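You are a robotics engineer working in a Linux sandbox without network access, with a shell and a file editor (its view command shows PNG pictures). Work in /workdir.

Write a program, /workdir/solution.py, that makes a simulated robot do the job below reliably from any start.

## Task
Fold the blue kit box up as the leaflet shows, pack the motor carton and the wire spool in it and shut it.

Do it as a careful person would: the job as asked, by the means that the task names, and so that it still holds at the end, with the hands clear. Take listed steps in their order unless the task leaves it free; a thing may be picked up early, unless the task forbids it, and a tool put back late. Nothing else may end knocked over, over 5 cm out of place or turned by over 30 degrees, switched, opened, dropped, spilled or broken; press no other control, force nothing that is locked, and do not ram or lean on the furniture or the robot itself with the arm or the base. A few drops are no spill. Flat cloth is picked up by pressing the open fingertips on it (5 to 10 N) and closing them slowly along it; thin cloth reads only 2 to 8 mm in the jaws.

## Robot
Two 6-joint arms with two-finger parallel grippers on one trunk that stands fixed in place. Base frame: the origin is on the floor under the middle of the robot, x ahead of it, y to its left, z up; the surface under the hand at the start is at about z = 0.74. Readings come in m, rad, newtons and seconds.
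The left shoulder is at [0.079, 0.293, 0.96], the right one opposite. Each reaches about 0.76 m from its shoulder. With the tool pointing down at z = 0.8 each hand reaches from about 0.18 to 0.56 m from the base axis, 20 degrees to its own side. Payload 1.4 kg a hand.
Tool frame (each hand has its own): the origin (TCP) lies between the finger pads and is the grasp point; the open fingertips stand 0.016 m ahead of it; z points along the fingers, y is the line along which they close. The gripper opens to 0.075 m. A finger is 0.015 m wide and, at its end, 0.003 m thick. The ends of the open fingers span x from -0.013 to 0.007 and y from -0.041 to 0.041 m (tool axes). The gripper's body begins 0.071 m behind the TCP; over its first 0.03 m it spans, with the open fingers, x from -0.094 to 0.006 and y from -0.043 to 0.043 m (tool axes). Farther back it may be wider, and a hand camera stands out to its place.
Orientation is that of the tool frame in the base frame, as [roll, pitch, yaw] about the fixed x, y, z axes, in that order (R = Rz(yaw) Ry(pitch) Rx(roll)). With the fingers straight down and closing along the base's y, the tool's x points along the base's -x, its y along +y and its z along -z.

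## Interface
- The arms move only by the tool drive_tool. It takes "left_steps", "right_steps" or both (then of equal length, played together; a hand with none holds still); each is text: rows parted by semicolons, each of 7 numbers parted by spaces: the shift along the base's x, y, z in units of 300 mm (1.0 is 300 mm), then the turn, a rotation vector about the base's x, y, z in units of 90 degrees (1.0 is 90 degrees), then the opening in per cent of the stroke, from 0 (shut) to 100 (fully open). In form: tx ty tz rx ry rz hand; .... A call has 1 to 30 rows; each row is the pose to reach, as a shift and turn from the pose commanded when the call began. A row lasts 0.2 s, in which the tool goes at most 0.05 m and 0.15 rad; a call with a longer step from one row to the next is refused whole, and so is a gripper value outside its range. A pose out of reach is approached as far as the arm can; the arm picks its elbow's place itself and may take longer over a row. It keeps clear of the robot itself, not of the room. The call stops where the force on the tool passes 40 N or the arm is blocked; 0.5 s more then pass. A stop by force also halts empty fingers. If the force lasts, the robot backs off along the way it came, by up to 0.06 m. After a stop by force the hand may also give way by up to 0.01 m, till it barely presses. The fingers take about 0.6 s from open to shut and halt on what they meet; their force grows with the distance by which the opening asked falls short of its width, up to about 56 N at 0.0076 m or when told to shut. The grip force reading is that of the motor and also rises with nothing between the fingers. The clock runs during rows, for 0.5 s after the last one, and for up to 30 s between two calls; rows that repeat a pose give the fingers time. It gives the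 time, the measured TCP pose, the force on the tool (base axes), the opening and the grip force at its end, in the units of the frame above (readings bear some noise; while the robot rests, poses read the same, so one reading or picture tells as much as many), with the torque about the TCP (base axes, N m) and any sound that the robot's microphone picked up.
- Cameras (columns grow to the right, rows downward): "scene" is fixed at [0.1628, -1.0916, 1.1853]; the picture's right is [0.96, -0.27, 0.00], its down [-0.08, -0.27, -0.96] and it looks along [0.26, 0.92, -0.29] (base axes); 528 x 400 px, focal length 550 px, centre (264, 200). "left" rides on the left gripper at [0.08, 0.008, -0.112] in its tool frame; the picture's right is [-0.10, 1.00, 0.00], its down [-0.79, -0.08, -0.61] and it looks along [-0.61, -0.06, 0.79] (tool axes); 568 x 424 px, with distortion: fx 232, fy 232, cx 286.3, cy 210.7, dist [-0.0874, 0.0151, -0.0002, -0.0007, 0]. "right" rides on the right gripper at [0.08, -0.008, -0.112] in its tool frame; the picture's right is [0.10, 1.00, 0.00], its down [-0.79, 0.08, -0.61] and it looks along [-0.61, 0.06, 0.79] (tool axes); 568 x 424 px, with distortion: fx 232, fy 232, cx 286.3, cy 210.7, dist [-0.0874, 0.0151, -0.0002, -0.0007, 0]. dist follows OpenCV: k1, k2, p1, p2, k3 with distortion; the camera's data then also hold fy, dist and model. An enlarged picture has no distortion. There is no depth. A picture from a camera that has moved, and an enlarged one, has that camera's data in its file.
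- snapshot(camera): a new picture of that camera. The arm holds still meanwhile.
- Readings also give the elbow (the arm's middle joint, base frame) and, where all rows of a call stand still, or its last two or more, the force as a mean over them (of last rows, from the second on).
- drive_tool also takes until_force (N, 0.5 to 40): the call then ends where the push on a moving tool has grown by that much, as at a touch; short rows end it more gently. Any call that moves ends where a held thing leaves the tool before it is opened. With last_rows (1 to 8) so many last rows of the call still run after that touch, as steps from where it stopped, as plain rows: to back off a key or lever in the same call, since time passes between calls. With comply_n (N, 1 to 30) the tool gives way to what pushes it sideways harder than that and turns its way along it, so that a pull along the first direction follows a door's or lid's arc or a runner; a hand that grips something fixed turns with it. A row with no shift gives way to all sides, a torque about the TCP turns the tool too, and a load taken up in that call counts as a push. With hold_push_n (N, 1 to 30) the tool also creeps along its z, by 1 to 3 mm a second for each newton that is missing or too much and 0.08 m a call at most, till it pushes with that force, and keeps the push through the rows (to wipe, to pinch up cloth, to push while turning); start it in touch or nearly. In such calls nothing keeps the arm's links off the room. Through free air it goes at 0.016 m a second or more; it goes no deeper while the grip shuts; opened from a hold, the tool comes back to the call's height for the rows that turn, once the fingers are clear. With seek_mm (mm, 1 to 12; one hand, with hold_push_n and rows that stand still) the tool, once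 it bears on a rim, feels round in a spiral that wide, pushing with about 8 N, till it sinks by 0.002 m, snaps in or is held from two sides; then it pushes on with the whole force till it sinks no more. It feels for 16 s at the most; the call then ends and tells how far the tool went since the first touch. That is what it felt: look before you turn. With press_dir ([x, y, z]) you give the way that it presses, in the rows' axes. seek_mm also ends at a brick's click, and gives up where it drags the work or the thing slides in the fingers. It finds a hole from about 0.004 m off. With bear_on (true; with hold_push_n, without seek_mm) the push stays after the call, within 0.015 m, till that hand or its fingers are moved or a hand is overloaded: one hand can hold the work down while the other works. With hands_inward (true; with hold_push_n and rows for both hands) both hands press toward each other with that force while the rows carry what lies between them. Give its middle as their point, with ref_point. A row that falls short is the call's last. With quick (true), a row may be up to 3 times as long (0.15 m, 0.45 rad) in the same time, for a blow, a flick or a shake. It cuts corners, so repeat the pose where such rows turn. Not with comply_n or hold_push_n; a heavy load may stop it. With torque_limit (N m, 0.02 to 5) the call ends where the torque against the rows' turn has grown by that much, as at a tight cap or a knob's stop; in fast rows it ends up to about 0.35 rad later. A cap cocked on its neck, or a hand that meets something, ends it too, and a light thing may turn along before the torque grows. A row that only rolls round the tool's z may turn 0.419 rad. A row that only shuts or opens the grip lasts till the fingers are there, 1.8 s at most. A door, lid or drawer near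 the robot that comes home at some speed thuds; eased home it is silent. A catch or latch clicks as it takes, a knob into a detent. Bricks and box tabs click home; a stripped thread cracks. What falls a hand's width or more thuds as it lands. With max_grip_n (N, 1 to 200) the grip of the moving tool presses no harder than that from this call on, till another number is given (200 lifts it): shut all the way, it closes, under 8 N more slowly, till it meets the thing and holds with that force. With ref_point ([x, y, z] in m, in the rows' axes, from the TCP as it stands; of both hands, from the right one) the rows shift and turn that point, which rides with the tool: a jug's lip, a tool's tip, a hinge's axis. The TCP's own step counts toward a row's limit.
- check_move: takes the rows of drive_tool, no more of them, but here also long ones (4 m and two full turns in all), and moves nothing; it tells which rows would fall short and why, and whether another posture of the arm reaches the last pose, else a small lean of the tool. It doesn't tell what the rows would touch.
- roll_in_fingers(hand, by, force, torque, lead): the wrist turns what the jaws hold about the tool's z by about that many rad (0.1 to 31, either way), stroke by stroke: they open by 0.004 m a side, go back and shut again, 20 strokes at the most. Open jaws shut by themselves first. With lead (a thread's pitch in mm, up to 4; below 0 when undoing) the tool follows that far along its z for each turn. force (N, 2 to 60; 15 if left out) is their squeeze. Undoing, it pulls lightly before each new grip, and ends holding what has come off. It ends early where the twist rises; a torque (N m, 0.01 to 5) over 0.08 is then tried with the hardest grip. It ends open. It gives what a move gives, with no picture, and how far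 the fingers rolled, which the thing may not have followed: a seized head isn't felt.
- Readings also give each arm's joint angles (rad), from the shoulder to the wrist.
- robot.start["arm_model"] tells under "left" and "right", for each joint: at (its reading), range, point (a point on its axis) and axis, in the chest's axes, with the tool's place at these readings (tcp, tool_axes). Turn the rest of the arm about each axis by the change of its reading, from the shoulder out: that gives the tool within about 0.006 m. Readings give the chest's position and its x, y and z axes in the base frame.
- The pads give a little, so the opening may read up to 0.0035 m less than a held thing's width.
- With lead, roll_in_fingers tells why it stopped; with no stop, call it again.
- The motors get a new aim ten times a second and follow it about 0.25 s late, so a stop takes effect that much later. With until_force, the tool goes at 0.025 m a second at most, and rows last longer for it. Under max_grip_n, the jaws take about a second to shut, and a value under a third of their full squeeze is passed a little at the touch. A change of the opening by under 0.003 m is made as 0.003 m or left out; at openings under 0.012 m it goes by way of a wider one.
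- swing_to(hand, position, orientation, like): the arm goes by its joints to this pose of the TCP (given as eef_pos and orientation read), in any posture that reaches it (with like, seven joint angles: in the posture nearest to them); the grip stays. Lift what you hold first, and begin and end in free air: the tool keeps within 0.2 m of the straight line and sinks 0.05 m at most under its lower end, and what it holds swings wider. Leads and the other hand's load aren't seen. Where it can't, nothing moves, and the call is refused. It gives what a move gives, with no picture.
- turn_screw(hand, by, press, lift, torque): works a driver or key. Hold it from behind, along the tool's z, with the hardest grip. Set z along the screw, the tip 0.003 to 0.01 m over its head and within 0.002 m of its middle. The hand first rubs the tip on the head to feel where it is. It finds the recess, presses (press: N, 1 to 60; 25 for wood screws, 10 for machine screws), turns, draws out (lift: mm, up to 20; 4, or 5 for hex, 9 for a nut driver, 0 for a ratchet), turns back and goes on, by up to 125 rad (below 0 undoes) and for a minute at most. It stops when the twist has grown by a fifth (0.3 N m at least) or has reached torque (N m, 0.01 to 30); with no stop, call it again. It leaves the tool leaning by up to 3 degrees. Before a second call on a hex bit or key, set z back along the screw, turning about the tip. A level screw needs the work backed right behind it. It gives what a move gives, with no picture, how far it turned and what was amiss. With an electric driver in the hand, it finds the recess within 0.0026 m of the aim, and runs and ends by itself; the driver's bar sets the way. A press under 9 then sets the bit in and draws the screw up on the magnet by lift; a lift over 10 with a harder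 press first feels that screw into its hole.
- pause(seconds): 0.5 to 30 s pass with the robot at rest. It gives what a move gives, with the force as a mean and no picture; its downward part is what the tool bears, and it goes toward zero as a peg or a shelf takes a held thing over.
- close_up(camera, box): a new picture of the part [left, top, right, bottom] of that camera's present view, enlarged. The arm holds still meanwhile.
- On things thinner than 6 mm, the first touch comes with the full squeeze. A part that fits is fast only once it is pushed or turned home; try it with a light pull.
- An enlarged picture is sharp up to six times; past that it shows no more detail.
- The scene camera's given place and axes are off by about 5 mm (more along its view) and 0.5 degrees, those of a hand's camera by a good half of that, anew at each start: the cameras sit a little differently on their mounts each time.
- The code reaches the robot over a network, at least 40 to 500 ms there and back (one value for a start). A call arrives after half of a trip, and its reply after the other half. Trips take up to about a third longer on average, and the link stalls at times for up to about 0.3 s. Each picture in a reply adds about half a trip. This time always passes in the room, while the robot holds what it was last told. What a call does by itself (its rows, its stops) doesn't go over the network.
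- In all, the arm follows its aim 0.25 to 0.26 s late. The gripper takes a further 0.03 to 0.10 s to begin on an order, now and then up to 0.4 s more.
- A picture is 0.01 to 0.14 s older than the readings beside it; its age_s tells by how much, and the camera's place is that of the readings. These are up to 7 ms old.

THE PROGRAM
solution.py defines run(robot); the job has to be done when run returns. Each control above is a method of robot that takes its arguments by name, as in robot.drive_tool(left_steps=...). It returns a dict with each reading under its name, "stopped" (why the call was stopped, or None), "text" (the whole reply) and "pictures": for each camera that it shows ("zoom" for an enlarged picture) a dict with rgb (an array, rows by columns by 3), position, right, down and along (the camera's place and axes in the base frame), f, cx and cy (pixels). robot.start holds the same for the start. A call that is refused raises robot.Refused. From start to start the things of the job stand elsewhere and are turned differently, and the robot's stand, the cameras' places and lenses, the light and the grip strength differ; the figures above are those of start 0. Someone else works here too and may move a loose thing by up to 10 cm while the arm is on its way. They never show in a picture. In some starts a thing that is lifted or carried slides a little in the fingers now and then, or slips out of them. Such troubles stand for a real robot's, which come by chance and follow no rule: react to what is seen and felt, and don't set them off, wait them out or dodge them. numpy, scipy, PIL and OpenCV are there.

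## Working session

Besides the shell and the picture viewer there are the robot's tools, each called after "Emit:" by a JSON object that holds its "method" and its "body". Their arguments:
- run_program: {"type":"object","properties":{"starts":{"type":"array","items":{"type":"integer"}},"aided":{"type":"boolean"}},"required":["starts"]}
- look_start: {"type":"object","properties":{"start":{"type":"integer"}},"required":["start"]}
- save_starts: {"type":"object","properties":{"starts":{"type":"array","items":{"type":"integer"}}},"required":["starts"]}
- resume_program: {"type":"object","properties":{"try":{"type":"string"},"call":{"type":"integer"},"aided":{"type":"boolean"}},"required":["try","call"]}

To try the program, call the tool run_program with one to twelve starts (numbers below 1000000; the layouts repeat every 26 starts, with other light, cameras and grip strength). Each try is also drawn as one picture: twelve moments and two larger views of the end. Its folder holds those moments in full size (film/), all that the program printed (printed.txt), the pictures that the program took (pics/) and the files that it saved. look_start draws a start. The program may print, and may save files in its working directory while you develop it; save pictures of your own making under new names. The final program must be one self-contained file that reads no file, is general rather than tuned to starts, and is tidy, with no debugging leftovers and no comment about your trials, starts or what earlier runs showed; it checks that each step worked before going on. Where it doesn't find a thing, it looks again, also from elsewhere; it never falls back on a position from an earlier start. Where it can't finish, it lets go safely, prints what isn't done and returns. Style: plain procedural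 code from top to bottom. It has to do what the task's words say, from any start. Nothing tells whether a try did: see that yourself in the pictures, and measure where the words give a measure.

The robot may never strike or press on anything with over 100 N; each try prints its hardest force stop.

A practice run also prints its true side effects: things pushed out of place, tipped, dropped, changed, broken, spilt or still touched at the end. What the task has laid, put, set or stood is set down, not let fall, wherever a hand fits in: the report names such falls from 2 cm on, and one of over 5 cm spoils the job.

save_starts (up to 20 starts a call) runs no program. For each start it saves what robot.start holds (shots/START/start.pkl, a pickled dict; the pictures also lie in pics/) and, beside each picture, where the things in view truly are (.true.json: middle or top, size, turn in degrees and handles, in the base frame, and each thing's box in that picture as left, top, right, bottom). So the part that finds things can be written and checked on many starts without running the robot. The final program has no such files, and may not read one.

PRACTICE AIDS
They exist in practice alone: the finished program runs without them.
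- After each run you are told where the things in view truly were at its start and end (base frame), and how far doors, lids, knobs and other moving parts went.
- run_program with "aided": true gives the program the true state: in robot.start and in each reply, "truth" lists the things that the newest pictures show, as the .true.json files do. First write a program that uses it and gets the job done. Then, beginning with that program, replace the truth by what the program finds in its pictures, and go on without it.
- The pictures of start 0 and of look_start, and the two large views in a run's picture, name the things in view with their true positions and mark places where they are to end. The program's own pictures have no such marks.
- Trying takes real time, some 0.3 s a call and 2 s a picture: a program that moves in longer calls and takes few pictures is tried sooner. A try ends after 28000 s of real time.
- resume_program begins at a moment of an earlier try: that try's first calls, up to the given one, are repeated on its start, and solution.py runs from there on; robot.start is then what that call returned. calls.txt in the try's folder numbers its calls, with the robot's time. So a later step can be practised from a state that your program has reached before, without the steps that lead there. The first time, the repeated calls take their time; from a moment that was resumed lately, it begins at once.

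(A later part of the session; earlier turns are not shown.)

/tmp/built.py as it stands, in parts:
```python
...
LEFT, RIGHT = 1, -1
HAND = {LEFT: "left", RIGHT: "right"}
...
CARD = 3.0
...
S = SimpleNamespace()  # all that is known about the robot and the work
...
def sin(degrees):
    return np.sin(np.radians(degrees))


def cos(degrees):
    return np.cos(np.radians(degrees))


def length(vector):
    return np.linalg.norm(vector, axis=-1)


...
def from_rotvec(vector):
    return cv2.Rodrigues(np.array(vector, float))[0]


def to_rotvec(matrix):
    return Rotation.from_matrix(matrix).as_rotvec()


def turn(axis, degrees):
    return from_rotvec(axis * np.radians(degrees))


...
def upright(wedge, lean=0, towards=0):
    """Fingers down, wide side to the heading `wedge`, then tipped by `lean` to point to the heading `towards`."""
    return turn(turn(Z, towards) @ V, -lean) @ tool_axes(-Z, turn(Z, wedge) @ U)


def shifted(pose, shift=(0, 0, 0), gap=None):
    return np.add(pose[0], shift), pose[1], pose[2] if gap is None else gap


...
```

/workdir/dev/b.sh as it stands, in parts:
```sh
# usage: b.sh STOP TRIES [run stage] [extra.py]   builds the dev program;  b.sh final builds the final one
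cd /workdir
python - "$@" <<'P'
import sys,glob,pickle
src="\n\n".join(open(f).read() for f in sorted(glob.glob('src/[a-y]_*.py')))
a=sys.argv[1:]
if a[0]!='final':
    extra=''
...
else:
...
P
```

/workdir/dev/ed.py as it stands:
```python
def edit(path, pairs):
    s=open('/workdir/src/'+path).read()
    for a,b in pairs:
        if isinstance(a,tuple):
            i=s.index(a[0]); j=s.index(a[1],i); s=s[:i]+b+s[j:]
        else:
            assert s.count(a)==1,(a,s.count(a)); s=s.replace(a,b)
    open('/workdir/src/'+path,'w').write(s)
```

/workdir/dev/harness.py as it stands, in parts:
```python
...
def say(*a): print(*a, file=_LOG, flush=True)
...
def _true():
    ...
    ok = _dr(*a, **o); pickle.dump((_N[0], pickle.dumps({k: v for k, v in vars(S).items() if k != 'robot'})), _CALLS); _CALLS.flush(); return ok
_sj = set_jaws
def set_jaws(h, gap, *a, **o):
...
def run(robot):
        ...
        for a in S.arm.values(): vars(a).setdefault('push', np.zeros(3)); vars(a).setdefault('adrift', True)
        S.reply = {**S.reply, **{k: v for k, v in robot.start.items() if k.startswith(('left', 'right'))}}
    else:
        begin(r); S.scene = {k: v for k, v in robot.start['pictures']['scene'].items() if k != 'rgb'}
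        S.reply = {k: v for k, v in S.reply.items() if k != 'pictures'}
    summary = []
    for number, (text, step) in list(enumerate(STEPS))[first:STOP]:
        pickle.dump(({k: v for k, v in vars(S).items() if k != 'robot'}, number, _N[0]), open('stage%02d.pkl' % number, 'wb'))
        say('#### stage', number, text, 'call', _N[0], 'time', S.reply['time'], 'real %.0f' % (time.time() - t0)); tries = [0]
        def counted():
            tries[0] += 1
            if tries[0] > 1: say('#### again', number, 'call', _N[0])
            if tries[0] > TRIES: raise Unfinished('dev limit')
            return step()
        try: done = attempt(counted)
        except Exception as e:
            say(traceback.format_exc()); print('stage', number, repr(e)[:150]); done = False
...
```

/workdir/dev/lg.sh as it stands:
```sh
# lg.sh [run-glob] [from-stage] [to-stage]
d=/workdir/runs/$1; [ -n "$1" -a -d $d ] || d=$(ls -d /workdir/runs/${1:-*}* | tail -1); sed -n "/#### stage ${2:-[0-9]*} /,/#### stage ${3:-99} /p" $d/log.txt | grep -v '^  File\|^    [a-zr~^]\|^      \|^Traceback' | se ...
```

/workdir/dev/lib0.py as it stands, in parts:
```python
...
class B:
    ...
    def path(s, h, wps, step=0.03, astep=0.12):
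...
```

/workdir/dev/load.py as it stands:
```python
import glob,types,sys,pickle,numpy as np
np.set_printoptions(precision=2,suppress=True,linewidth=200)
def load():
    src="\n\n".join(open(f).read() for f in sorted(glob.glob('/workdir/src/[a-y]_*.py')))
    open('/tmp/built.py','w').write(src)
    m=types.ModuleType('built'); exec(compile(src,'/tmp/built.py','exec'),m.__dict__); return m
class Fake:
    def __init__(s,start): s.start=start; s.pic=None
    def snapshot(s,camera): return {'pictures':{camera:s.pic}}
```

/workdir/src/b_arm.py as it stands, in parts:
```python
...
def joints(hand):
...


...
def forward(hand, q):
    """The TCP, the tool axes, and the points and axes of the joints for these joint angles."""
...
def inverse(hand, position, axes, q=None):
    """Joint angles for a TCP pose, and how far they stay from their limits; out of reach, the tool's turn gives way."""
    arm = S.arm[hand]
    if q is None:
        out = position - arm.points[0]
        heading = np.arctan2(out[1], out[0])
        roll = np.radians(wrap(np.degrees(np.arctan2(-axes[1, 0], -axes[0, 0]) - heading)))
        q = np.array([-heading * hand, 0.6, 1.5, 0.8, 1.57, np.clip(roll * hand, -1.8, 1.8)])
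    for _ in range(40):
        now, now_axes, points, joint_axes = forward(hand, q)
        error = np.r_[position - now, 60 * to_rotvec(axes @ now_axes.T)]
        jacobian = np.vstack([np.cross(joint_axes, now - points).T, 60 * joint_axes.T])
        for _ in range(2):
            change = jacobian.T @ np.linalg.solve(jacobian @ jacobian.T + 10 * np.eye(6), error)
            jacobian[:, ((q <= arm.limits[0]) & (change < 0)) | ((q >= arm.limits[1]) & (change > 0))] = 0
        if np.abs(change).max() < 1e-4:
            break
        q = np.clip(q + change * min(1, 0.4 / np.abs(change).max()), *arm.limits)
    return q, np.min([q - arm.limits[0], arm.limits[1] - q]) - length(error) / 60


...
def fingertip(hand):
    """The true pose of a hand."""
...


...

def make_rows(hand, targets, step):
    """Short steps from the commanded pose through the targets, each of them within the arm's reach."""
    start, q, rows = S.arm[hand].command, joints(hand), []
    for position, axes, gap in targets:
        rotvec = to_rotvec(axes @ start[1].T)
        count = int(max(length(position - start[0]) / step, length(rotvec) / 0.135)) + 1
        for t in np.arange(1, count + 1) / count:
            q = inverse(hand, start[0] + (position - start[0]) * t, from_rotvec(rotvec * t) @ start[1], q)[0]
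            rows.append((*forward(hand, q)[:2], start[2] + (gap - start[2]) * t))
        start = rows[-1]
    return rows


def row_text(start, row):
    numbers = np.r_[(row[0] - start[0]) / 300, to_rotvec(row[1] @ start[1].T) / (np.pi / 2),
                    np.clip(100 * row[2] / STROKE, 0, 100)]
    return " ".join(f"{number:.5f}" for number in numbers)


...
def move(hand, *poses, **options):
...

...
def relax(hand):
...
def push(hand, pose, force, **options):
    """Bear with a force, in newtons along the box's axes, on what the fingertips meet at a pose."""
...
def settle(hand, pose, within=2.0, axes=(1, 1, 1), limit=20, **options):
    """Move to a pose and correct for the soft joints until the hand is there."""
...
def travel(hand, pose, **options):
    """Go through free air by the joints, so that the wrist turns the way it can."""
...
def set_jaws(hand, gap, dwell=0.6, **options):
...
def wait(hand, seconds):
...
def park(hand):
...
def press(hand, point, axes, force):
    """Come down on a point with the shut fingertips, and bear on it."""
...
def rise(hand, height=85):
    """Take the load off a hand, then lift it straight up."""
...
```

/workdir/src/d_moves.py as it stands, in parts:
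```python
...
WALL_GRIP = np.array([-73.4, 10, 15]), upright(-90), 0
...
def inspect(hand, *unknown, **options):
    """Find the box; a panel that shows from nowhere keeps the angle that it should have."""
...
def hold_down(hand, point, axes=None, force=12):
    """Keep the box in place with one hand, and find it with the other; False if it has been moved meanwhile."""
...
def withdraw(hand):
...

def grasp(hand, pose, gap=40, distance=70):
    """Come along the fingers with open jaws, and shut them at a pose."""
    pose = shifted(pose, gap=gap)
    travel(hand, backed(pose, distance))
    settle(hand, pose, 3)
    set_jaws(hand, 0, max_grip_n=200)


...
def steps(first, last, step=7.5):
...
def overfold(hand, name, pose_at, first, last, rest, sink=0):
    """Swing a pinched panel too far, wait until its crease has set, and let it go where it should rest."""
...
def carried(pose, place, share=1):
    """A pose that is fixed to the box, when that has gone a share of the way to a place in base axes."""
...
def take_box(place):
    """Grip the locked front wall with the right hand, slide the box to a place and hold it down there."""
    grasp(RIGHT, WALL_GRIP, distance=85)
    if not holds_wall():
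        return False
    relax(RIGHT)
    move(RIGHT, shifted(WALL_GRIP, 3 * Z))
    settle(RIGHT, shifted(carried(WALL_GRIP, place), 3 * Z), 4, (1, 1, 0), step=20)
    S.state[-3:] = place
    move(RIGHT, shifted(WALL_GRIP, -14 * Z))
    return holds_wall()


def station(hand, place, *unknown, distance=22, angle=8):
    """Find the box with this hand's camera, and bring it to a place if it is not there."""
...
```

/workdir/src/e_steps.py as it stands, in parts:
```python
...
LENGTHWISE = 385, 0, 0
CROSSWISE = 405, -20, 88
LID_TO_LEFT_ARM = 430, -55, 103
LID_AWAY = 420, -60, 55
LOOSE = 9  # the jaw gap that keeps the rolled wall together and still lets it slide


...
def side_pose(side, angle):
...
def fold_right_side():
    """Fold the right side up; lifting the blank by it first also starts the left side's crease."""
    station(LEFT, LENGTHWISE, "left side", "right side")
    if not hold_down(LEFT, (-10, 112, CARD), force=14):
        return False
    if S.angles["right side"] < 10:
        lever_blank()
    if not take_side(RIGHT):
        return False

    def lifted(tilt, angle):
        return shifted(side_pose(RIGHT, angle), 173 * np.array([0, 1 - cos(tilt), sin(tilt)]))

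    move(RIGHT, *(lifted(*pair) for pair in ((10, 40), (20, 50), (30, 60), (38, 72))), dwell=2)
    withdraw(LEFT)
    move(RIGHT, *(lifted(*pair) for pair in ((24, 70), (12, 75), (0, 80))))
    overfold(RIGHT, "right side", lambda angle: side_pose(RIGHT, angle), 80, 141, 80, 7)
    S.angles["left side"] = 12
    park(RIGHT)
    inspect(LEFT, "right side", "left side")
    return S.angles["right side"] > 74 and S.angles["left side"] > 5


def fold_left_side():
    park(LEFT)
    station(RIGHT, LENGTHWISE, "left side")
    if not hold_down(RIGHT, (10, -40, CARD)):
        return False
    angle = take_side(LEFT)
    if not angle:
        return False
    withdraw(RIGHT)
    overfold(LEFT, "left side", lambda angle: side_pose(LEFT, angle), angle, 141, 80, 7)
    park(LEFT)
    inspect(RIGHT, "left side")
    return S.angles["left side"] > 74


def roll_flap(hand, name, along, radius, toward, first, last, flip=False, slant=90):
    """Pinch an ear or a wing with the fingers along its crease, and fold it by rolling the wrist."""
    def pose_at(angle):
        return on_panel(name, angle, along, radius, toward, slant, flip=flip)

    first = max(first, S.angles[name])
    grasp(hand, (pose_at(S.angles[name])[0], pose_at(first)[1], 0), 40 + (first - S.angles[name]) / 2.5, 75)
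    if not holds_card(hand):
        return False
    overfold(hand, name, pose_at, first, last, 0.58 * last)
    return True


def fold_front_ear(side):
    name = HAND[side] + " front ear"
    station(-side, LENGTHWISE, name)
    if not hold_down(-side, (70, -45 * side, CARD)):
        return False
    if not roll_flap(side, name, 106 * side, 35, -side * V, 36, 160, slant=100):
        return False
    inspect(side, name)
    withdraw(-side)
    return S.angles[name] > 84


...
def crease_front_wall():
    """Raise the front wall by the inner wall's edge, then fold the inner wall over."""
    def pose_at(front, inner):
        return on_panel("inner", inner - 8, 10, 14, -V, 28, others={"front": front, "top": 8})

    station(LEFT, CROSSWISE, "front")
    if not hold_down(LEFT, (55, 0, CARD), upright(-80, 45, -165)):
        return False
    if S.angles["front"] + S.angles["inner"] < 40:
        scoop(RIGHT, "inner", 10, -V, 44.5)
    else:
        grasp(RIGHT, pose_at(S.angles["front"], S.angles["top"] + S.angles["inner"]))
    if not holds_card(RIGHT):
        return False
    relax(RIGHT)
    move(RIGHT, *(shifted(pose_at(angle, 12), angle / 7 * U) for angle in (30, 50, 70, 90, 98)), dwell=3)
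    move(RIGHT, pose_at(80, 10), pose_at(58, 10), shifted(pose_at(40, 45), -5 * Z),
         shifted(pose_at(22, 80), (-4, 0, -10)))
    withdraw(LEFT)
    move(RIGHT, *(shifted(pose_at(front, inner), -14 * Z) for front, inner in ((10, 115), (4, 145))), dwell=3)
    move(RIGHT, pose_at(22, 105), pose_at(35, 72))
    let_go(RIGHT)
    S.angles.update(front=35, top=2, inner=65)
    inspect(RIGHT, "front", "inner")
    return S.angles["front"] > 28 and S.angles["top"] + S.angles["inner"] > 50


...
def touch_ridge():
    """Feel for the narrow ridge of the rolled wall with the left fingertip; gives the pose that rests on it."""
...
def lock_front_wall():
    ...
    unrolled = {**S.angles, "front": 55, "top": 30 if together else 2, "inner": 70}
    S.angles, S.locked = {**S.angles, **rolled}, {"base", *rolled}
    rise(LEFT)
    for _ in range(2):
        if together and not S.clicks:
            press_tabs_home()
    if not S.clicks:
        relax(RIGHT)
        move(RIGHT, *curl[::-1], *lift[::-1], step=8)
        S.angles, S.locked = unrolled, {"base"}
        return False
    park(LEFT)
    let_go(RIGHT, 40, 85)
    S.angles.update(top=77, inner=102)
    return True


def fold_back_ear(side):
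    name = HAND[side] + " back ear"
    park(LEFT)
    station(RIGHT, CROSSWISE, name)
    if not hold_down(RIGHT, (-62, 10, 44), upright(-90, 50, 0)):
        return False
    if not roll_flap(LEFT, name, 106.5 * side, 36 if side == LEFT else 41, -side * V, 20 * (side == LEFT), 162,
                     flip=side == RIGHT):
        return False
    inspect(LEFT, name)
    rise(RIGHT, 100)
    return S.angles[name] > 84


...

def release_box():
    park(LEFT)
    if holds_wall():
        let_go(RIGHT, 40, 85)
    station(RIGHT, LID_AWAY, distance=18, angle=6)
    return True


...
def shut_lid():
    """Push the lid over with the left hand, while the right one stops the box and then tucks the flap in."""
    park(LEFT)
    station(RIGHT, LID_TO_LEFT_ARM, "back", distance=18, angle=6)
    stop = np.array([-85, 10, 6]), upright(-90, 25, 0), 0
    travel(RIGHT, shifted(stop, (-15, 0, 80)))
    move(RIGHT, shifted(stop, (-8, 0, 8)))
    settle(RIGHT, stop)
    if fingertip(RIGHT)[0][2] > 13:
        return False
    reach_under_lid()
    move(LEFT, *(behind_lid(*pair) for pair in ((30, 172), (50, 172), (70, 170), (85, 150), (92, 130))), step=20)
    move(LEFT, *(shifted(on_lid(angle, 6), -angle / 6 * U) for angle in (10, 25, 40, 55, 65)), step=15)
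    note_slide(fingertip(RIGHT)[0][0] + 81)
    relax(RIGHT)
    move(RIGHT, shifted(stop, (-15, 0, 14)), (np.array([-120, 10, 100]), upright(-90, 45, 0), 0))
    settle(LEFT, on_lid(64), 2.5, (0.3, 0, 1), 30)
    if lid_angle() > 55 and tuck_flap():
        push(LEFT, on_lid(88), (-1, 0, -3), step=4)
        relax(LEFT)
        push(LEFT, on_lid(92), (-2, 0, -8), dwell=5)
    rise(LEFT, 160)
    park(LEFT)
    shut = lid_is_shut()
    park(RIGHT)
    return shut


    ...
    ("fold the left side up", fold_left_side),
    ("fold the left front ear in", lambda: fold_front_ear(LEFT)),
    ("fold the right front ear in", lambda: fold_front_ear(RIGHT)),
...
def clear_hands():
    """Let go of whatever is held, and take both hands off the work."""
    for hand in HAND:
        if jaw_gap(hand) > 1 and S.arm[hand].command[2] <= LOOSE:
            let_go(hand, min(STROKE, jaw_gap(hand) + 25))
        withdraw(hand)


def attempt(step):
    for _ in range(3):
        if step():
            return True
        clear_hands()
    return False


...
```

```bash
cd /workdir; for r in 083_start1 083_start3 083_start0; do echo == $r; sh dev/lg.sh $r 13 14 | awk '/jaws 0/{p=1} p' | head -28; done; grep -n "def press_tabs_home" -A24 runs/083_start1/solution.py | cut -c1-150;  grep -h "max_grip_n" runs/058_start3/solution.py | cut -c1-170 | tail
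```

```text
== 083_start1
 305 r jaws 0 > 8.3  top=56 in=123
 306 r -70 -40 15 > -72 -41 16 F0,1,3 g10  in=120 
 307 l 56 4 85 > 56 7 81 F0,-1,-3 g0  
 308 l 10 120 120 > 9 119 119 F-0,-1,-1 g0  
LOOK 309 l 185/0.79 ok [410.1 -16.7 88.4] err [ 4.2 -0.4 -0.4] cpu0.2
 310 l travel -58 90 85 > -58 91 85 box(0,4,0,t0) 
 311 l -58 91 85 > -58 90 86 F-1,0,-1 g0 box(0,4,0,t0) 
 312 l -71 70 56 > -71 72 57 F4,3,1 g0 box(0,4,0,t0) 
 313 l -71 70 56 > -71 69 57 b-0,-2,-1 F-2,-0,0 g0 box(0,4,0,t0) GAP -1
 314 l -71 70 50 > -69 72 49 b-0,-2,-1 F-0,0,6 g0 box(0,4,0,t0) 
 315 l -71 70 50 > -69 74 47 b-0,-2,-1 F-0,-0,16 g0 box(0,4,0,t0) top=60 
 ! 316 heard: click, click
 316 l -71 70 50 > -65 78 41 b-0,-2,-1 F0,-0,23 g0 box(0,4,0,t0) sL=89 top=81 in=100 sR=89 
 317 r -73 -35 16 > -74 -36 15 F-1,1,2 g9 box(0,4,0,t0) 
 318 l -58 90 85 > -59 88 83 F-3,-1,-0 g0 box(0,4,0,t0) 
 319 l travel 10 120 120 > 8 122 120 box(0,4,0,t0) 
 320 l travel 314 89 150 > 316 90 151 box(0,4,0,t0) 
 321 r -74 -36 15 > -73 -35 16 F2,-5,-1 g9 box(0,4,0,t0) 
 322 r jaws 40 > 40.3 box(0,4,0,t0) top=79
 323 r -73 -36 100 > -73 -34 95 F-2,5,-1 g40 box(0,4,0,t0) 
#### stage 14 fold the left back ear in call 323 time 651.0 real 328
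== 083_start3
 331 r jaws 0 > 8.2 box(-5,2,0,t0) top=57 in=122
 332 r -74 -37 13 > -75 -36 14 F-1,0,5 g10 box(-5,2,0,t0) in=120 
 333 l 58 -0 85 > 62 3 76 F1,-0,-3 g0 box(-5,2,0,t0) 
 334 l 10 120 120 > 14 121 112 F-1,-1,0 g0 box(-5,2,0,t0) 
LOOK 335 l 191/0.86 ok [404.8 -19.4 88. ] err [ 5.3 0.8 -0. ] cpu0.2
 337 l travel -58 90 85 > -58 90 87 box(-0,5,0,t0) top=58 
 338 l -58 90 87 > -59 91 87 F-1,0,-0 g0 box(-0,5,0,t0) 
 339 l -71 70 56 > -72 74 57 F4,1,1 g0 box(-0,5,0,t0) 
 340 l -71 70 56 > -70 69 57 b1,-3,-1 F2,1,1 g0 box(-0,5,0,t0) GAP -2
 341 l -71 70 56 > -70 69 56 b0,-3,-2 F2,0,1 g0 box(-0,5,0,t0) GAP -2
 342 l -71 70 50 > -69 72 48 b0,-3,-2 F4,3,5 g0 box(-0,5,0,t0) 
 343 l -71 70 50 > -68 73 46 b0,-3,-2 F0,0,15 g0 box(-0,5,0,t0) top=60 in=119 
 ! 344 heard: click, click
 344 l -71 70 50 > -64 76 40 b0,-3,-2 F1,2,24 g0 box(-0,6,0,t0) sR=89 top=80 in=101 sL=89 
 345 r -70 -34 14 > -71 -34 13 F-3,6,4 g9 box(-0,6,0,t0) 
 346 l -58 90 85 > -59 87 83 F-0,-1,-1 g0 box(-0,5,0,t0) 
 347 l travel 10 120 120 > 8 122 119 box(-0,5,0,t0) 
 348 l travel 317 86 150 > 316 87 150 box(-0,5,0,t0) 
 349 r -70 -34 13 > -70 -34 14 F-1,1,1 g9 box(1,5,0,t0) 
 350 r jaws 40 > 40.3 box(1,5,0,t0) top=78
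 351 r -70 -36 98 > -66 -37 92 F-1,1,-1 g40 box(1,5,0,t0) 
#### stage 14 fold the left back ear in call 351 time 618.4 real 325
== 083_start0
 321 r jaws 0 > 8.4 box(12,-2,0,t2) top=57
 322 r -59 -42 14 > -61 -42 15 F-0,0,3 g8 box(12,-2,0,t2) 
 323 l 53 2 85 > 55 4 82 F0,-0,-2 g0 box(12,-2,0,t2) top=59 in=121 
 324 l 10 120 120 > 11 118 119 F-2,-2,-1 g0 box(12,-2,0,t2) 
LOOK 325 l 146/0.65 20/0.06? ok [407.9 -13.1 86.9] err [ 3.6 -9.9 -0.9] beL -4/-9 cpu0.4
 327 l travel -58 90 85 > -57 90 86 box(10,4,1,t2) sL=88 
 328 l -57 90 86 > -58 90 86 F-0,-1,0 g0 box(10,4,1,t2) 
 329 l -71 70 56 > -71 73 57 F1,1,0 g0 box(10,4,1,t2) 
 330 l -71 70 56 > -70 70 56 b-0,-3,-1 F1,1,0 g0 box(10,4,1,t2) 
 331 l -71 70 50 > -67 72 49 b-0,-3,-1 F1,-0,6 g0 box(10,4,1,t2) 
 332 l -71 70 50 > -67 74 46 b-0,-3,-1 F-0,0,15 g0 box(10,4,1,t2) 
 333 l -71 70 50 > -64 77 42 b-0,-3,-1 F-2,0,24 g0 box(10,4,1,t2) 
 334 r -63 -38 15 > -64 -38 14 F-0,-1,8 g8 box(10,4,1,t2) 
 335 l -71 70 50 > -63 79 37 b-0,-3,-1 F-2,-0,25 g0 box(10,4,1,t2) 
 336 r -63 -38 15 > -65 -38 14 F-1,1,8 g8 box(10,4,1,t2) 
 337 l -71 70 50 > -63 79 36 b-0,-3,-1 F-1,1,29 g0 box(10,4,1,t2) 
 338 r -63 -38 15 > -65 -38 13 F-0,0,10 g8 box(10,4,1,t2) 
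 339 l -71 70 50 > -63 80 35 b-0,-3,-1 F-3,-1,31 g0 box(10,4,1,t2) 
 340 r -63 -38 15 > -65 -38 13 F2,-1,12 g8 box(10,4,1,t2) top=60 in=119 
 ! 341 stopped in row 3 (left hand): the arm was blocked; the commanded pose is now the measured one
 ! 342 stopped in row 7 (left hand): the arm was blocked; the commanded pose is now the measured one
 342 r -63 -38 15 > -65 -38 16 F1,1,1 g8 box(10,4,1,t2) CUT 
 343 l -58 90 85 > -49 98 67 F-2,-2,-1 g0 box(10,4,1,t1) 
 345 l travel 10 120 120 > 10 121 120 box(10,4,1,t2) 
 346 l 10 120 120 > 10 120 120 F0,1,1 g0 box(10,4,1,t2) 
LOOK 347 l 154/0.68 150/0.68 ok [407.7 -4.2 87.4] err [ 3.4 -1. -0.4] beL -4/-9 top 57/60 cpu0.3
 348 l travel -58 90 85 > -56 90 86 box(1,3,0,t2) 
 349 l -56 90 86 > -57 90 87 F-1,-1,0 g0 box(1,3,0,t2) 
1203:def press_tabs_home():
1204-    """Bear on the ridge harder and harder, while the right hand keeps the wall loosely together and slides down it."""
1205-    beside = np.array([10, 120, 120]), upright(-150, 35, -125), 0
1206-    above = np.array([-58, 90, 85]), upright(160, 28, -115), 0
1207-    move(LEFT, beside)
1208-    look(LEFT, tipped=1)
1209-    travel(LEFT, above)
1210-    ridge, grip = touch_ridge(), shifted(fingertip(RIGHT), gap=0)
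1211-    for force in (14, 23, 26, 29, 32) if ridge else ():
1212-        push(LEFT, ridge, -force * Z, dwell=force / 20)
1213-        if force > 20 and not S.clicks:
1214-            push(RIGHT, grip, -force / 3 * Z, dwell=1.4, max_grip_n=1)
1215-        if S.clicks or fingertip(LEFT)[0][2] < 30:
1216-            break
1217-    push(RIGHT, grip, -3 * Z)
1218-    relax(LEFT)
1219-    move(LEFT, shifted(fingertip(LEFT), gap=0), shifted(above, (-10, -15, -20)), above, step=20)
1220-    travel(LEFT, beside)
1221-
1222-
1223-def lock_front_wall():
1224-    """Curl the wall over the ears between the open jaws, then press its top down until the tabs click home."""
1225-    lift = [straddle(u, z, 46, 43) for u, z in ((-160, 90), (-155, 31), (-110, 31), (-92, 29))]
1226-    curl = [straddle(-78, *row) for row in ((27, 46, 43), (24, 42, 43), (19, 37, 42), (15, 32, 39), (14, 27, 34),
1227-                                            (14, 22, 29), (14, 17, 24), (14, 7, 17), (14, 0, 12))]
    b.mv(**{h:[([*p,90],R,100),([*p,5],R,100)]}); b.mv(**{h:[([*p,5],R,0)]},hold=4,max_grip_n=20)
    b.mv(**{h:[([*p,100],R,0),([*to,100],R2,0),([*to,4+z2],R2,0)]}); b.mv(**{h:[([*to,4+z2],R2,85)]},hold=2,max_grip_n=200); b.mv(**{h:[([*to,100],R2,85)]})
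    R=wedge(-90); b.mv(right=[([-73.4,v,100],R,40),([-73.4,v,15],R,40)]); b.mv(right=[([-73.4,v,15],R,0)],hold=3,max_grip_n=200)
    p,R,g=straddle(k,l,178); b.mv(left=[(p,R,0)],hold=18,max_grip_n=15); look(b,'squeezed',(150,0,100),0.4)
    b.mv(left=[straddle(k,l,a,extra=10) for a in (150,120,95)],max_grip_n=200); p,R,g=straddle(k,l,95,extra=10); b.mv(left=[(p-60*R[:,2],R,g)]); look(b,'flap',(150,0,100)
```

```bash
cd /workdir; for r in 085_start4 085_start5; do echo == $r; sh dev/lg.sh $r 12 99 | grep "top=\|####" | cut -c1-120 | head -40; done; sh dev/lg.sh 085_start4 21 99 | head -30;  cat dev/dry.py
```

```text
== 085_start4
#### stage 12 fold the left back ear in call 361 time 665.2 real 405
#### stage 13 fold the right back ear in call 382 time 708.7 real 434
#### again 13 call 409
 421 r jaws 40 > 39.5  top=78
#### stage 14 fold the back wall up call 447 time 833.6 real 512
#### stage 15 fold the left wing call 467 time 873.0 real 540
#### stage 16 fold the right wing call 479 time 904.8 real 564
#### stage 17 fold the lid's flap call 493 time 935.6 real 587
#### stage 18 turn the box for packing call 508 time 974.9 real 621
 511 r jaws 40 > 39.5 box(1,2,-0,t0) top=75
#### stage 19 pack the carton call 527 time 1005.9 real 637
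#### stage 20 pack the spool call 552 time 1051.4 real 658
#### stage 21 shut the lid call 577 time 1090.7 real 676
 589 r jaws 40 > 40.6 box(-10,0,0,t0) sR=87 top=54 in=85 fr=86 sL=87
 590 r -75 11 97 > -77 13 91 F-1,-1,-2 g40 box(-22,2,0,t15) feR=88 top=19 in=100 fr=76 feL=88 bk=7 
 591 r travel -68 83 106 > -72 87 102 box(-11,59,-14,t13) top=-5 in=126 fr=81 lid=1 
#### end 21 call 602 time 1139.2 real 726
== 085_start5
#### stage 12 fold the left back ear in call 308 time 580.6 real 354
#### stage 13 fold the right back ear in call 330 time 625.5 real 383
#### stage 14 fold the back wall up call 354 time 676.2 real 417
#### stage 15 fold the left wing call 376 time 717.5 real 445
#### stage 16 fold the right wing call 387 time 747.8 real 469
#### stage 17 fold the lid's flap call 401 time 782.7 real 496
#### stage 18 turn the box for packing call 415 time 822.6 real 528
 418 r jaws 40 > 39.6 box(2,-0,-1,t0) top=78
 431 r jaws 40 > 39.6 box(3,-0,0,t0) top=76
#### stage 19 pack the carton call 434 time 854.1 real 544
#### stage 20 pack the spool call 469 time 913.3 real 573
#### stage 21 shut the lid call 494 time 954.2 real 592
 506 r jaws 40 > 39.6  top=75
#### end 22 call 546 time 1055.2 real 654
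#### stage 21 shut the lid call 577 time 1090.7 real 676
 578 r travel -107 5 106 > -109 3 109 box(-2,-1,1,t0) 
LOOK 579 r 156/0.54 153/0.53 ok [421.1 -61.6 54.8] err [-0.2 2.3 -0.6] beR 95/89 bk 14/13 wL 88/84 flap 73/79 cpu2.6
 580 r travel -247 -63 150 > -245 -60 149 box(-2,-1,1,t0) 
 581 r travel -73 10 100 > -74 7 102 box(-2,-1,1,t0) 
 582 r -73 10 15 > -72 8 19 F-0,-1,0 g40 box(-2,-1,1,t0) 
 583 r -73 10 15 > -74 10 14 b-1,2,-4 F0,-1,-1 g40 box(-2,-1,1,t0) 
 584 r jaws 0 > 8.6 box(-2,-1,1,t0) 
 585 r -73 10 18 > -76 11 15 F-3,1,-1 g9 box(-2,-1,1,t0) 
 586 r -46 -52 18 > -49 -52 18 F-3,2,-1 g9 box(8,-5,49,t1) 
 587 r -73 10 1 > -75 11 12 F0,2,5 g8 box(-2,0,0,t0) 
 588 r -75 11 12 > -75 11 13 F-0,-1,1 g8 box(-2,0,0,t0) 
 589 r jaws 40 > 40.6 box(-10,0,0,t0) sR=87 top=54 in=85 fr=86 sL=87
 590 r -75 11 97 > -77 13 91 F-1,-1,-2 g40 box(-22,2,0,t15) feR=88 top=19 in=100 fr=76 feL=88 bk=7 
 591 r travel -68 83 106 > -72 87 102 box(-11,59,-14,t13) top=-5 in=126 fr=81 lid=1 
LOOK 592 r 12/0.03? 33/0.09? FAILED [430. -55. 103.] err [54.7 24. 13.6] top 77/-5 in 102/126 fr 90/81 beR 95/89 bk 14/8 flap 73/79 cpu3.0
 593 r travel -117 95 104 > -117 72 113 box(-52,75,21,t28) 
LOOK 594 r 4/0.01? 39/0.10? FAILED [430. -55. 103.] err [ 61.7 68. -21.4] top 77/-6 in 102/128 fr 90/80 beR 95/89 bk 14/6 flap 73/79 cpu3.0
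 595 r travel -43 105 164 > -48 110 158 box(-8,57,-43,t10) sR=89 in=129 sL=89 
LOOK 596 r 15/0.04? 16/0.06? FAILED [430. -55. 103.] err [53.7 21. 42.6] top 77/-6 in 102/129 fr 90/80 beR 95/89 bk 14/7 wL 88/84 flap 73/80 cpu2.4
 597 r travel -68 83 106 > -71 89 104 box(-11,61,-14,t11) 
LOOK 598 r 10/0.03? 24/0.08? FAILED [430. -55. 103.] err [56.7 24. 13.6] top 77/-6 in 102/129 fr 90/80 beR 95/89 bk 14/7 flap 73/80 cpu0.4
 599 r travel -117 95 104 > -119 72 114 box(-54,76,21,t26) 
LOOK 600 r 1/0.00? 26/0.07? FAILED [430. -55. 103.] err [ 61.7 70. -21.4] top 77/-6 in 102/130 fr 90/80 beR 95/89 bk 14/7 flap 73/80 cpu0.5
 601 r travel -43 105 164 > -48 110 157 box(-8,57,-43,t9) 
LOOK 602 r 8/0.02? 19/0.06? FAILED [430. -55. 103.] err [53.7 21. 42.6] top 77/-6 in 102/130 fr 90/80 beR 95/89 bk 14/7 wL 88/84 flap 73/80 cpu0.5
<run_path>.Unfinished: the box is not to be seen

#### end 21 call 602 time 1139.2 real 726
"""kinematic dry run: python dev/dry.py first last [start]  -> reach and arm gap margins"""
import sys,pickle,inspect as I; sys.path.insert(0,'dev')
from load import *
from coll import *
def dry(first,last,start=14,patch=None,quiet=False,off=(0,0,0),gaplim=30,reachlim=0.1):
    m=load(); S=m.S; m.begin(Fake(pickle.load(open('shots/%d/start.pkl'%start,'rb'))))
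    Q={h:m.joints(h) for h in (1,-1)}; log=[]; cur=[0]
    m.joints=lambda h:Q[h]; m.read_pose=lambda h:m.forward(h,Q[h])[:2]
    def jaw(h):
        f=[x.function for x in I.stack()[1:3]]
        return 9 if f[0]=='holds_wall' and S.arm[h].command[2]<12 and cur[0]>=11 and abs(m.read_pose(h)[0][1])<250 else m.ITEMS['carton' if h==1 else 'spool'].width if f[0]=='holds_item' else 2 if f[0]=='holds_card' else S.arm[h].command[2]
    m.jaw_gap=jaw
    def drive(targets,step=30,dwell=0,**o):
        rows={h:m.make_rows(h,p,step) for h,p in targets.items()}; gap=low=999; rch=min(m.inverse(h,*p[:2],m.inverse(h,*rows[h][-1][:2],Q[h])[0] if p is ps[-1] else None)[1] for h,ps in targets.items() for p in ps); which=9
        for i in range(max(map(len,rows.values()))):
            for h,r in rows.items():
                row=r[min(i,len(r)-1)]; Q[h],mg=m.inverse(h,row[0],row[1],Q[h]); S.arm[h].command=row
                low=min(low,body_gap(m.forward,h,Q[h]))
                if mg<rch+0.001 or mg<0.001: rch=min(mg,rch); which=int(np.minimum(Q[h]-S.arm[h].limits[0],S.arm[h].limits[1]-Q[h]).argmin())
            gap=min(gap,clearance(m.forward,Q[1],Q[-1]))
        st=[x for x in I.stack() if x.filename=='/tmp/built.py'][::-1]
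        log.append((cur[0],'>'.join('%s:%d'%(x.function,x.lineno) if n==len([y for y in st if y.function=='<lambda>']) else x.function for n,x in enumerate(st) if x.function not in('<lambda>','move','move_together')),''.join(m.HAND[h][0] for h in rows),gap,rch,which,low)); return True
    m.drive=drive
    def look(h,*u,**o):
        if cur[0]==5 and S.angles['right side']==0: pass
        return True
    S.matched=100; m.look=look; m.find_item=lambda h,n,near,*a:np.r_[near[:2],20]
    S.state[-3:]=np.add(m.LENGTHWISE,off); S.items={n:np.r_[i.aside,20] for n,i in m.ITEMS.items()}
    pu=m.push
    def push(h,p,f,**o):
        S.clicks+=cur[0]>=11 and p[0][2]>40; return pu(h,p,0*np.array(f),**o)
    m.push=push
    if patch: patch(m)
    for n,(t,step) in enumerate(m.STEPS[:last]):
        cur[0]=n
        if n<5: continue
        if n==5: m.park(1); m.park(-1)
        if not step() and not quiet and n>=first: print(n,'returned False')
    out=[l for l in log if l[0]>=first and (l[3]<gaplim or l[4]<reachlim or l[6]<25)]
    if not quiet:
        for l in out: print('%d %s %s'%l[:3],'GAP %.0f'%l[3] if l[3]<gaplim else '','REACH %.2f j%d'%l[4:6] if l[4]<reachlim else '','BODY %.0f'%l[6] if l[6]<25 else '')
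    return m,log
if __name__=='__main__': dry(*map(int,sys.argv[1:]))
```

```bash
cd /workdir; cat > /tmp/e1.py <<'E'
import sys; sys.path.insert(0,'dev')
from ed import edit
edit('b_arm.py',[(('def make_rows','def row_text'),'''def between(start, end, step, angle):
    """Poses that lead from one to another in equal steps, of at most this length and turn."""
    rotvec = to_rotvec(end[1] @ start[1].T)
    count = int(max(length(end[0] - start[0]) / step, length(rotvec) / angle)) + 1
    return [(start[0] + (end[0] - start[0]) * t, from_rotvec(rotvec * t) @ start[1], start[2] + (end[2] - start[2]) * t)
            for t in np.arange(1, count + 1) / count]


def make_rows(hand, targets, step):
    """Short steps from the commanded pose through the targets, each of them within the arm's reach."""
    q, rows = joints(hand), [S.arm[hand].command]
    for target in targets:
        for position, axes, gap in between(rows[-1], target, step, 0.135):
            q = inverse(hand, position, axes, q)[0]
            rows += between(rows[-1], (*forward(hand, q)[:2], gap), max(step + 2, 45), 0.145)
    return rows[1:]


''')])
edit('d_moves.py',[
('def grasp(hand, pose, gap=40, distance=70):','def grasp(hand, pose, gap=40, distance=70, force=200):'),
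('''    settle(hand, pose, 3)
    set_jaws(hand, 0, max_grip_n=200)''','''    settle(hand, pose, 3)
    set_jaws(hand, 0, 1, max_grip_n=force)'''),
('''    """Grip the locked front wall with the right hand, slide the box to a place and hold it down there."""
    grasp(RIGHT, WALL_GRIP, distance=85)''','''    """Grip the locked front wall, slide the box to a place and hold it there; a hard grip would lever the tabs out."""
    grasp(RIGHT, WALL_GRIP, distance=85, force=20)'''),
('''    move(RIGHT, shifted(WALL_GRIP, 3 * Z))
    settle(RIGHT, shifted(carried(WALL_GRIP, place), 3 * Z), 4, (1, 1, 0), step=20)''','''    move(RIGHT, shifted(WALL_GRIP, 2 * Z))
    settle(RIGHT, shifted(carried(WALL_GRIP, place), 2 * Z), 4, (1, 1, 0), step=20)'''),
])
edit('e_steps.py',[
('CROSSWISE = 405, -20, 88','CROSSWISE = 412, -20, 88'),
('LOOSE = 9  # the jaw gap that keeps the rolled wall together and still lets it slide\n',''),
('80, 141, 80, 7)\n    S.angles["left side"] = 12','80, 112, 64, 7)\n    S.angles["left side"] = 11'),
('S.angles["right side"] > 74 and','S.angles["right side"] > 50 and'),
(('    withdraw(RIGHT)\n    overfold(LEFT, "left side"','def roll_flap'),'''    overfold(LEFT, "left side", lambda angle: side_pose(LEFT, angle), angle, 105, 60, 4)
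    park(LEFT)
    rise(RIGHT)
    inspect(RIGHT, "left side")
    return S.angles["left side"] > 48


def square_side(side):
    """Push a side far over with a fingertip from outside, so that it springs back to upright."""
    def finger(angle, radius=35):
        clear = 1.5 + 3 * sin(angle)
        v, z = 86.5 + radius * cos(angle) + clear * sin(angle), 1.5 + radius * sin(angle) - clear * cos(angle)
        return np.array([0, side * v, z]), upright(0, 12, -90 * side), 0

    name, inward = HAND[side] + " side", np.array([0, -side * sin(145), cos(145)])
    park(side)
    station(-side, LENGTHWISE, name)
    force = 13 if S.angles[name] < 75 else 17
    if not hold_down(-side, (10, -40 * side, CARD)):
        return False
    travel(side, shifted(finger(90), (0, 42 * side, 50)))
    move(side, shifted(finger(90), (0, 38 * side, -3)))
    move(side, *(finger(angle) for angle in steps(80, 125, 15)), step=12)
    push(side, finger(135), 5 * inward)
    push(side, finger(143), force * inward, dwell=4)
    relax(side)
    move(side, finger(130, 38), finger(110, 42), finger(95, 52), finger(80, 90), step=12)
    park(side)
    rise(-side)
    S.angles[name] = 85
    inspect(-side, name)
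    return S.angles[name] > 82


'''),
('''    withdraw(-side)
    return S.angles[name] > 84''','''    withdraw(-side)
    return S.angles[name] > 80'''),
('''    rise(RIGHT, 100)
    return S.angles[name] > 84''','''    rise(RIGHT, 100)
    return S.angles[name] > 78'''),
(('    ridge, grip = touch_ridge()','    relax(LEFT)\n    move(LEFT, shifted(fingertip(LEFT), gap=0)'),'''    ridge, grip = touch_ridge(), shifted(fingertip(RIGHT), gap=0)
    for force in (14, 23, 26, 29) if ridge else ():
        if not push(LEFT, ridge, -force * Z, dwell=force / 20) or S.clicks or fingertip(LEFT)[0][2] < 30:
            break
        if force > 20 and (not push(RIGHT, grip, -force / 3 * Z, dwell=1.4) or S.clicks):
            break
    push(RIGHT, grip, -3 * Z)
'''),
('''    relax(RIGHT)
    grip = fingertip(RIGHT)
    for gap in (13, LOOSE):
        push(RIGHT, shifted(grip, gap=gap), -2 * Z, dwell=1)
''','''    loosen_wall()
'''),
('''    for _ in range(2):
        if together and not S.clicks:
            press_tabs_home()
''','''    for _ in range(3):
        if together and not S.clicks:
            press_tabs_home()
'''),
('def press_tabs_home():','''def loosen_wall():
    """Let the inner wall come away from the front one, so that its tabs find their slots, and then hold it lightly."""
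    relax(RIGHT)
    grip = fingertip(RIGHT)
    push(RIGHT, shifted(grip, gap=13), -2 * Z, dwell=1)
    push(RIGHT, shifted(grip, gap=0), -2 * Z, dwell=2, max_grip_n=2)


def press_tabs_home():'''),
('''    push(RIGHT, grip, -3 * Z)
    relax(LEFT)
    move(LEFT, shifted(fingertip(LEFT), gap=0), shifted(above, (-10, -15, -20)), above, step=20)
''','''    push(RIGHT, grip, -3 * Z)
    relax(LEFT)
    move(LEFT, shifted(fingertip(LEFT), gap=0), shifted(above, (-10, -15, -20)), above, step=20)
    if not S.clicks:
        loosen_wall()
'''),
('move(RIGHT, *curl[::-1], *lift[::-1], step=8)','move(RIGHT, *curl[::-1], *lift[::-1], step=8, max_grip_n=200)'),
('''    station(RIGHT, LID_AWAY, distance=18, angle=6)
    return True''','''    station(RIGHT, LID_AWAY, distance=18, angle=6)
    seat_tabs()
    return True'''),
('def release_box():','''def seat_tabs():
    """Press the front wall's ridge down, as its tabs work loose in a grip."""
    press(RIGHT, *ON_RIDGE, 22)
    wait(RIGHT, 2)
    rise(RIGHT, 100)


def release_box():'''),
('hold_down(RIGHT, (-62, 10, 44), upright(-90, 50, 0))','hold_down(RIGHT, *ON_RIDGE)'),
('LID_AWAY = 420, -60, 55\n','LID_AWAY = 420, -60, 55\nON_RIDGE = (-62, 10, 44), upright(-90, 50, 0)  # the right finger laid across the top of the locked front wall\n'),
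('''    stop = np.array([-85, 10, 6])''','''    seat_tabs()
    stop = np.array([-85, 10, 6])'''),
('''    ("fold the left front ear in"''','''    ("square the right side", lambda: square_side(RIGHT)),
    ("square the left side", lambda: square_side(LEFT)),
    ("fold the left front ear in"'''),
('S.arm[hand].command[2] <= LOOSE','S.arm[hand].command[2] == 0'),
])
E
python /tmp/e1.py; sed -i 's/cur\[0\]>=11/cur[0]>=13/g' dev/dry.py
python - <<'E'
s=open('/workdir/dev/harness.py').read()
s=s.replace("say('#### stage', number, text, 'call', _N[0],","say('#### stage', number, text, 'call', _N[0], 'top %.1f' % _true()[1].get('top', 0),")
s=s.replace("_sj = set_jaws","""_st = seat_tabs
def seat_tabs():
    a = _true()[1].get('top', 0); _st(); say('SEAT top %.1f > %.1f' % (a, _true()[1].get('top', 0)))
_sj = set_jaws""")
open('/workdir/dev/harness.py','w').write(s)
E
python dev/dry.py 5 24 2>&1 | cut -c1-140 | head -70
```

```text
23 returned False
5 fold_right_side:1123>take_side>scoop>settle r   BODY 23
5 fold_right_side:1123>take_side>scoop r   BODY 11
6 fold_left_side:1144>take_side>scoop>settle l   BODY 20
6 fold_left_side:1144>take_side>scoop l   BODY 15
6 fold_left_side:1147>overfold l GAP 21  
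9 fold_front_ear:1199>roll_flap>grasp>settle l   BODY 4
9 fold_front_ear:1199>roll_flap>grasp>set_jaws l   BODY 4
9 fold_front_ear:1199>roll_flap>overfold l   BODY 15
10 fold_front_ear:1199>roll_flap>grasp>settle r   BODY 8
10 fold_front_ear:1199>roll_flap>grasp>set_jaws r   BODY 8
10 fold_front_ear:1199>roll_flap>overfold r   BODY 19
15 fold_back_ear:1335>roll_flap>grasp>travel l  REACH 0.04 j2 
15 fold_back_ear:1335>roll_flap>overfold>let_go l  REACH 0.05 j2 
16 raise_back_wall:1370>reach_under_lid>travel l  REACH -0.06 j3 
16 raise_back_wall:1370>reach_under_lid l  REACH 0.08 j3 
17 fold_wing:1384>roll_flap>grasp>travel l  REACH -0.61 j5 
17 fold_wing:1384>roll_flap>grasp>settle l  REACH -0.44 j5 BODY 22
17 fold_wing:1384>roll_flap>grasp>settle l  REACH -0.45 j5 BODY 20
17 fold_wing:1384>roll_flap>grasp>set_jaws l  REACH -0.00 j5 BODY 20
17 fold_wing:1384>roll_flap>overfold l  REACH -0.34 j5 BODY 25
18 fold_wing:1384>roll_flap>grasp>travel l  REACH -0.22 j3 
18 fold_wing:1384>roll_flap>grasp>settle l  REACH 0.06 j2 
18 fold_wing:1384>roll_flap>grasp>set_jaws l  REACH 0.07 j2 
18 fold_wing:1384>roll_flap>overfold l  REACH -0.42 j5 
18 fold_wing:1384>roll_flap>overfold l  REACH -0.32 j5 
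23 shut_lid:1510 l GAP 19  
```

```bash
cd /workdir; sh dev/b.sh 24 3
```

```text
(no output)
```

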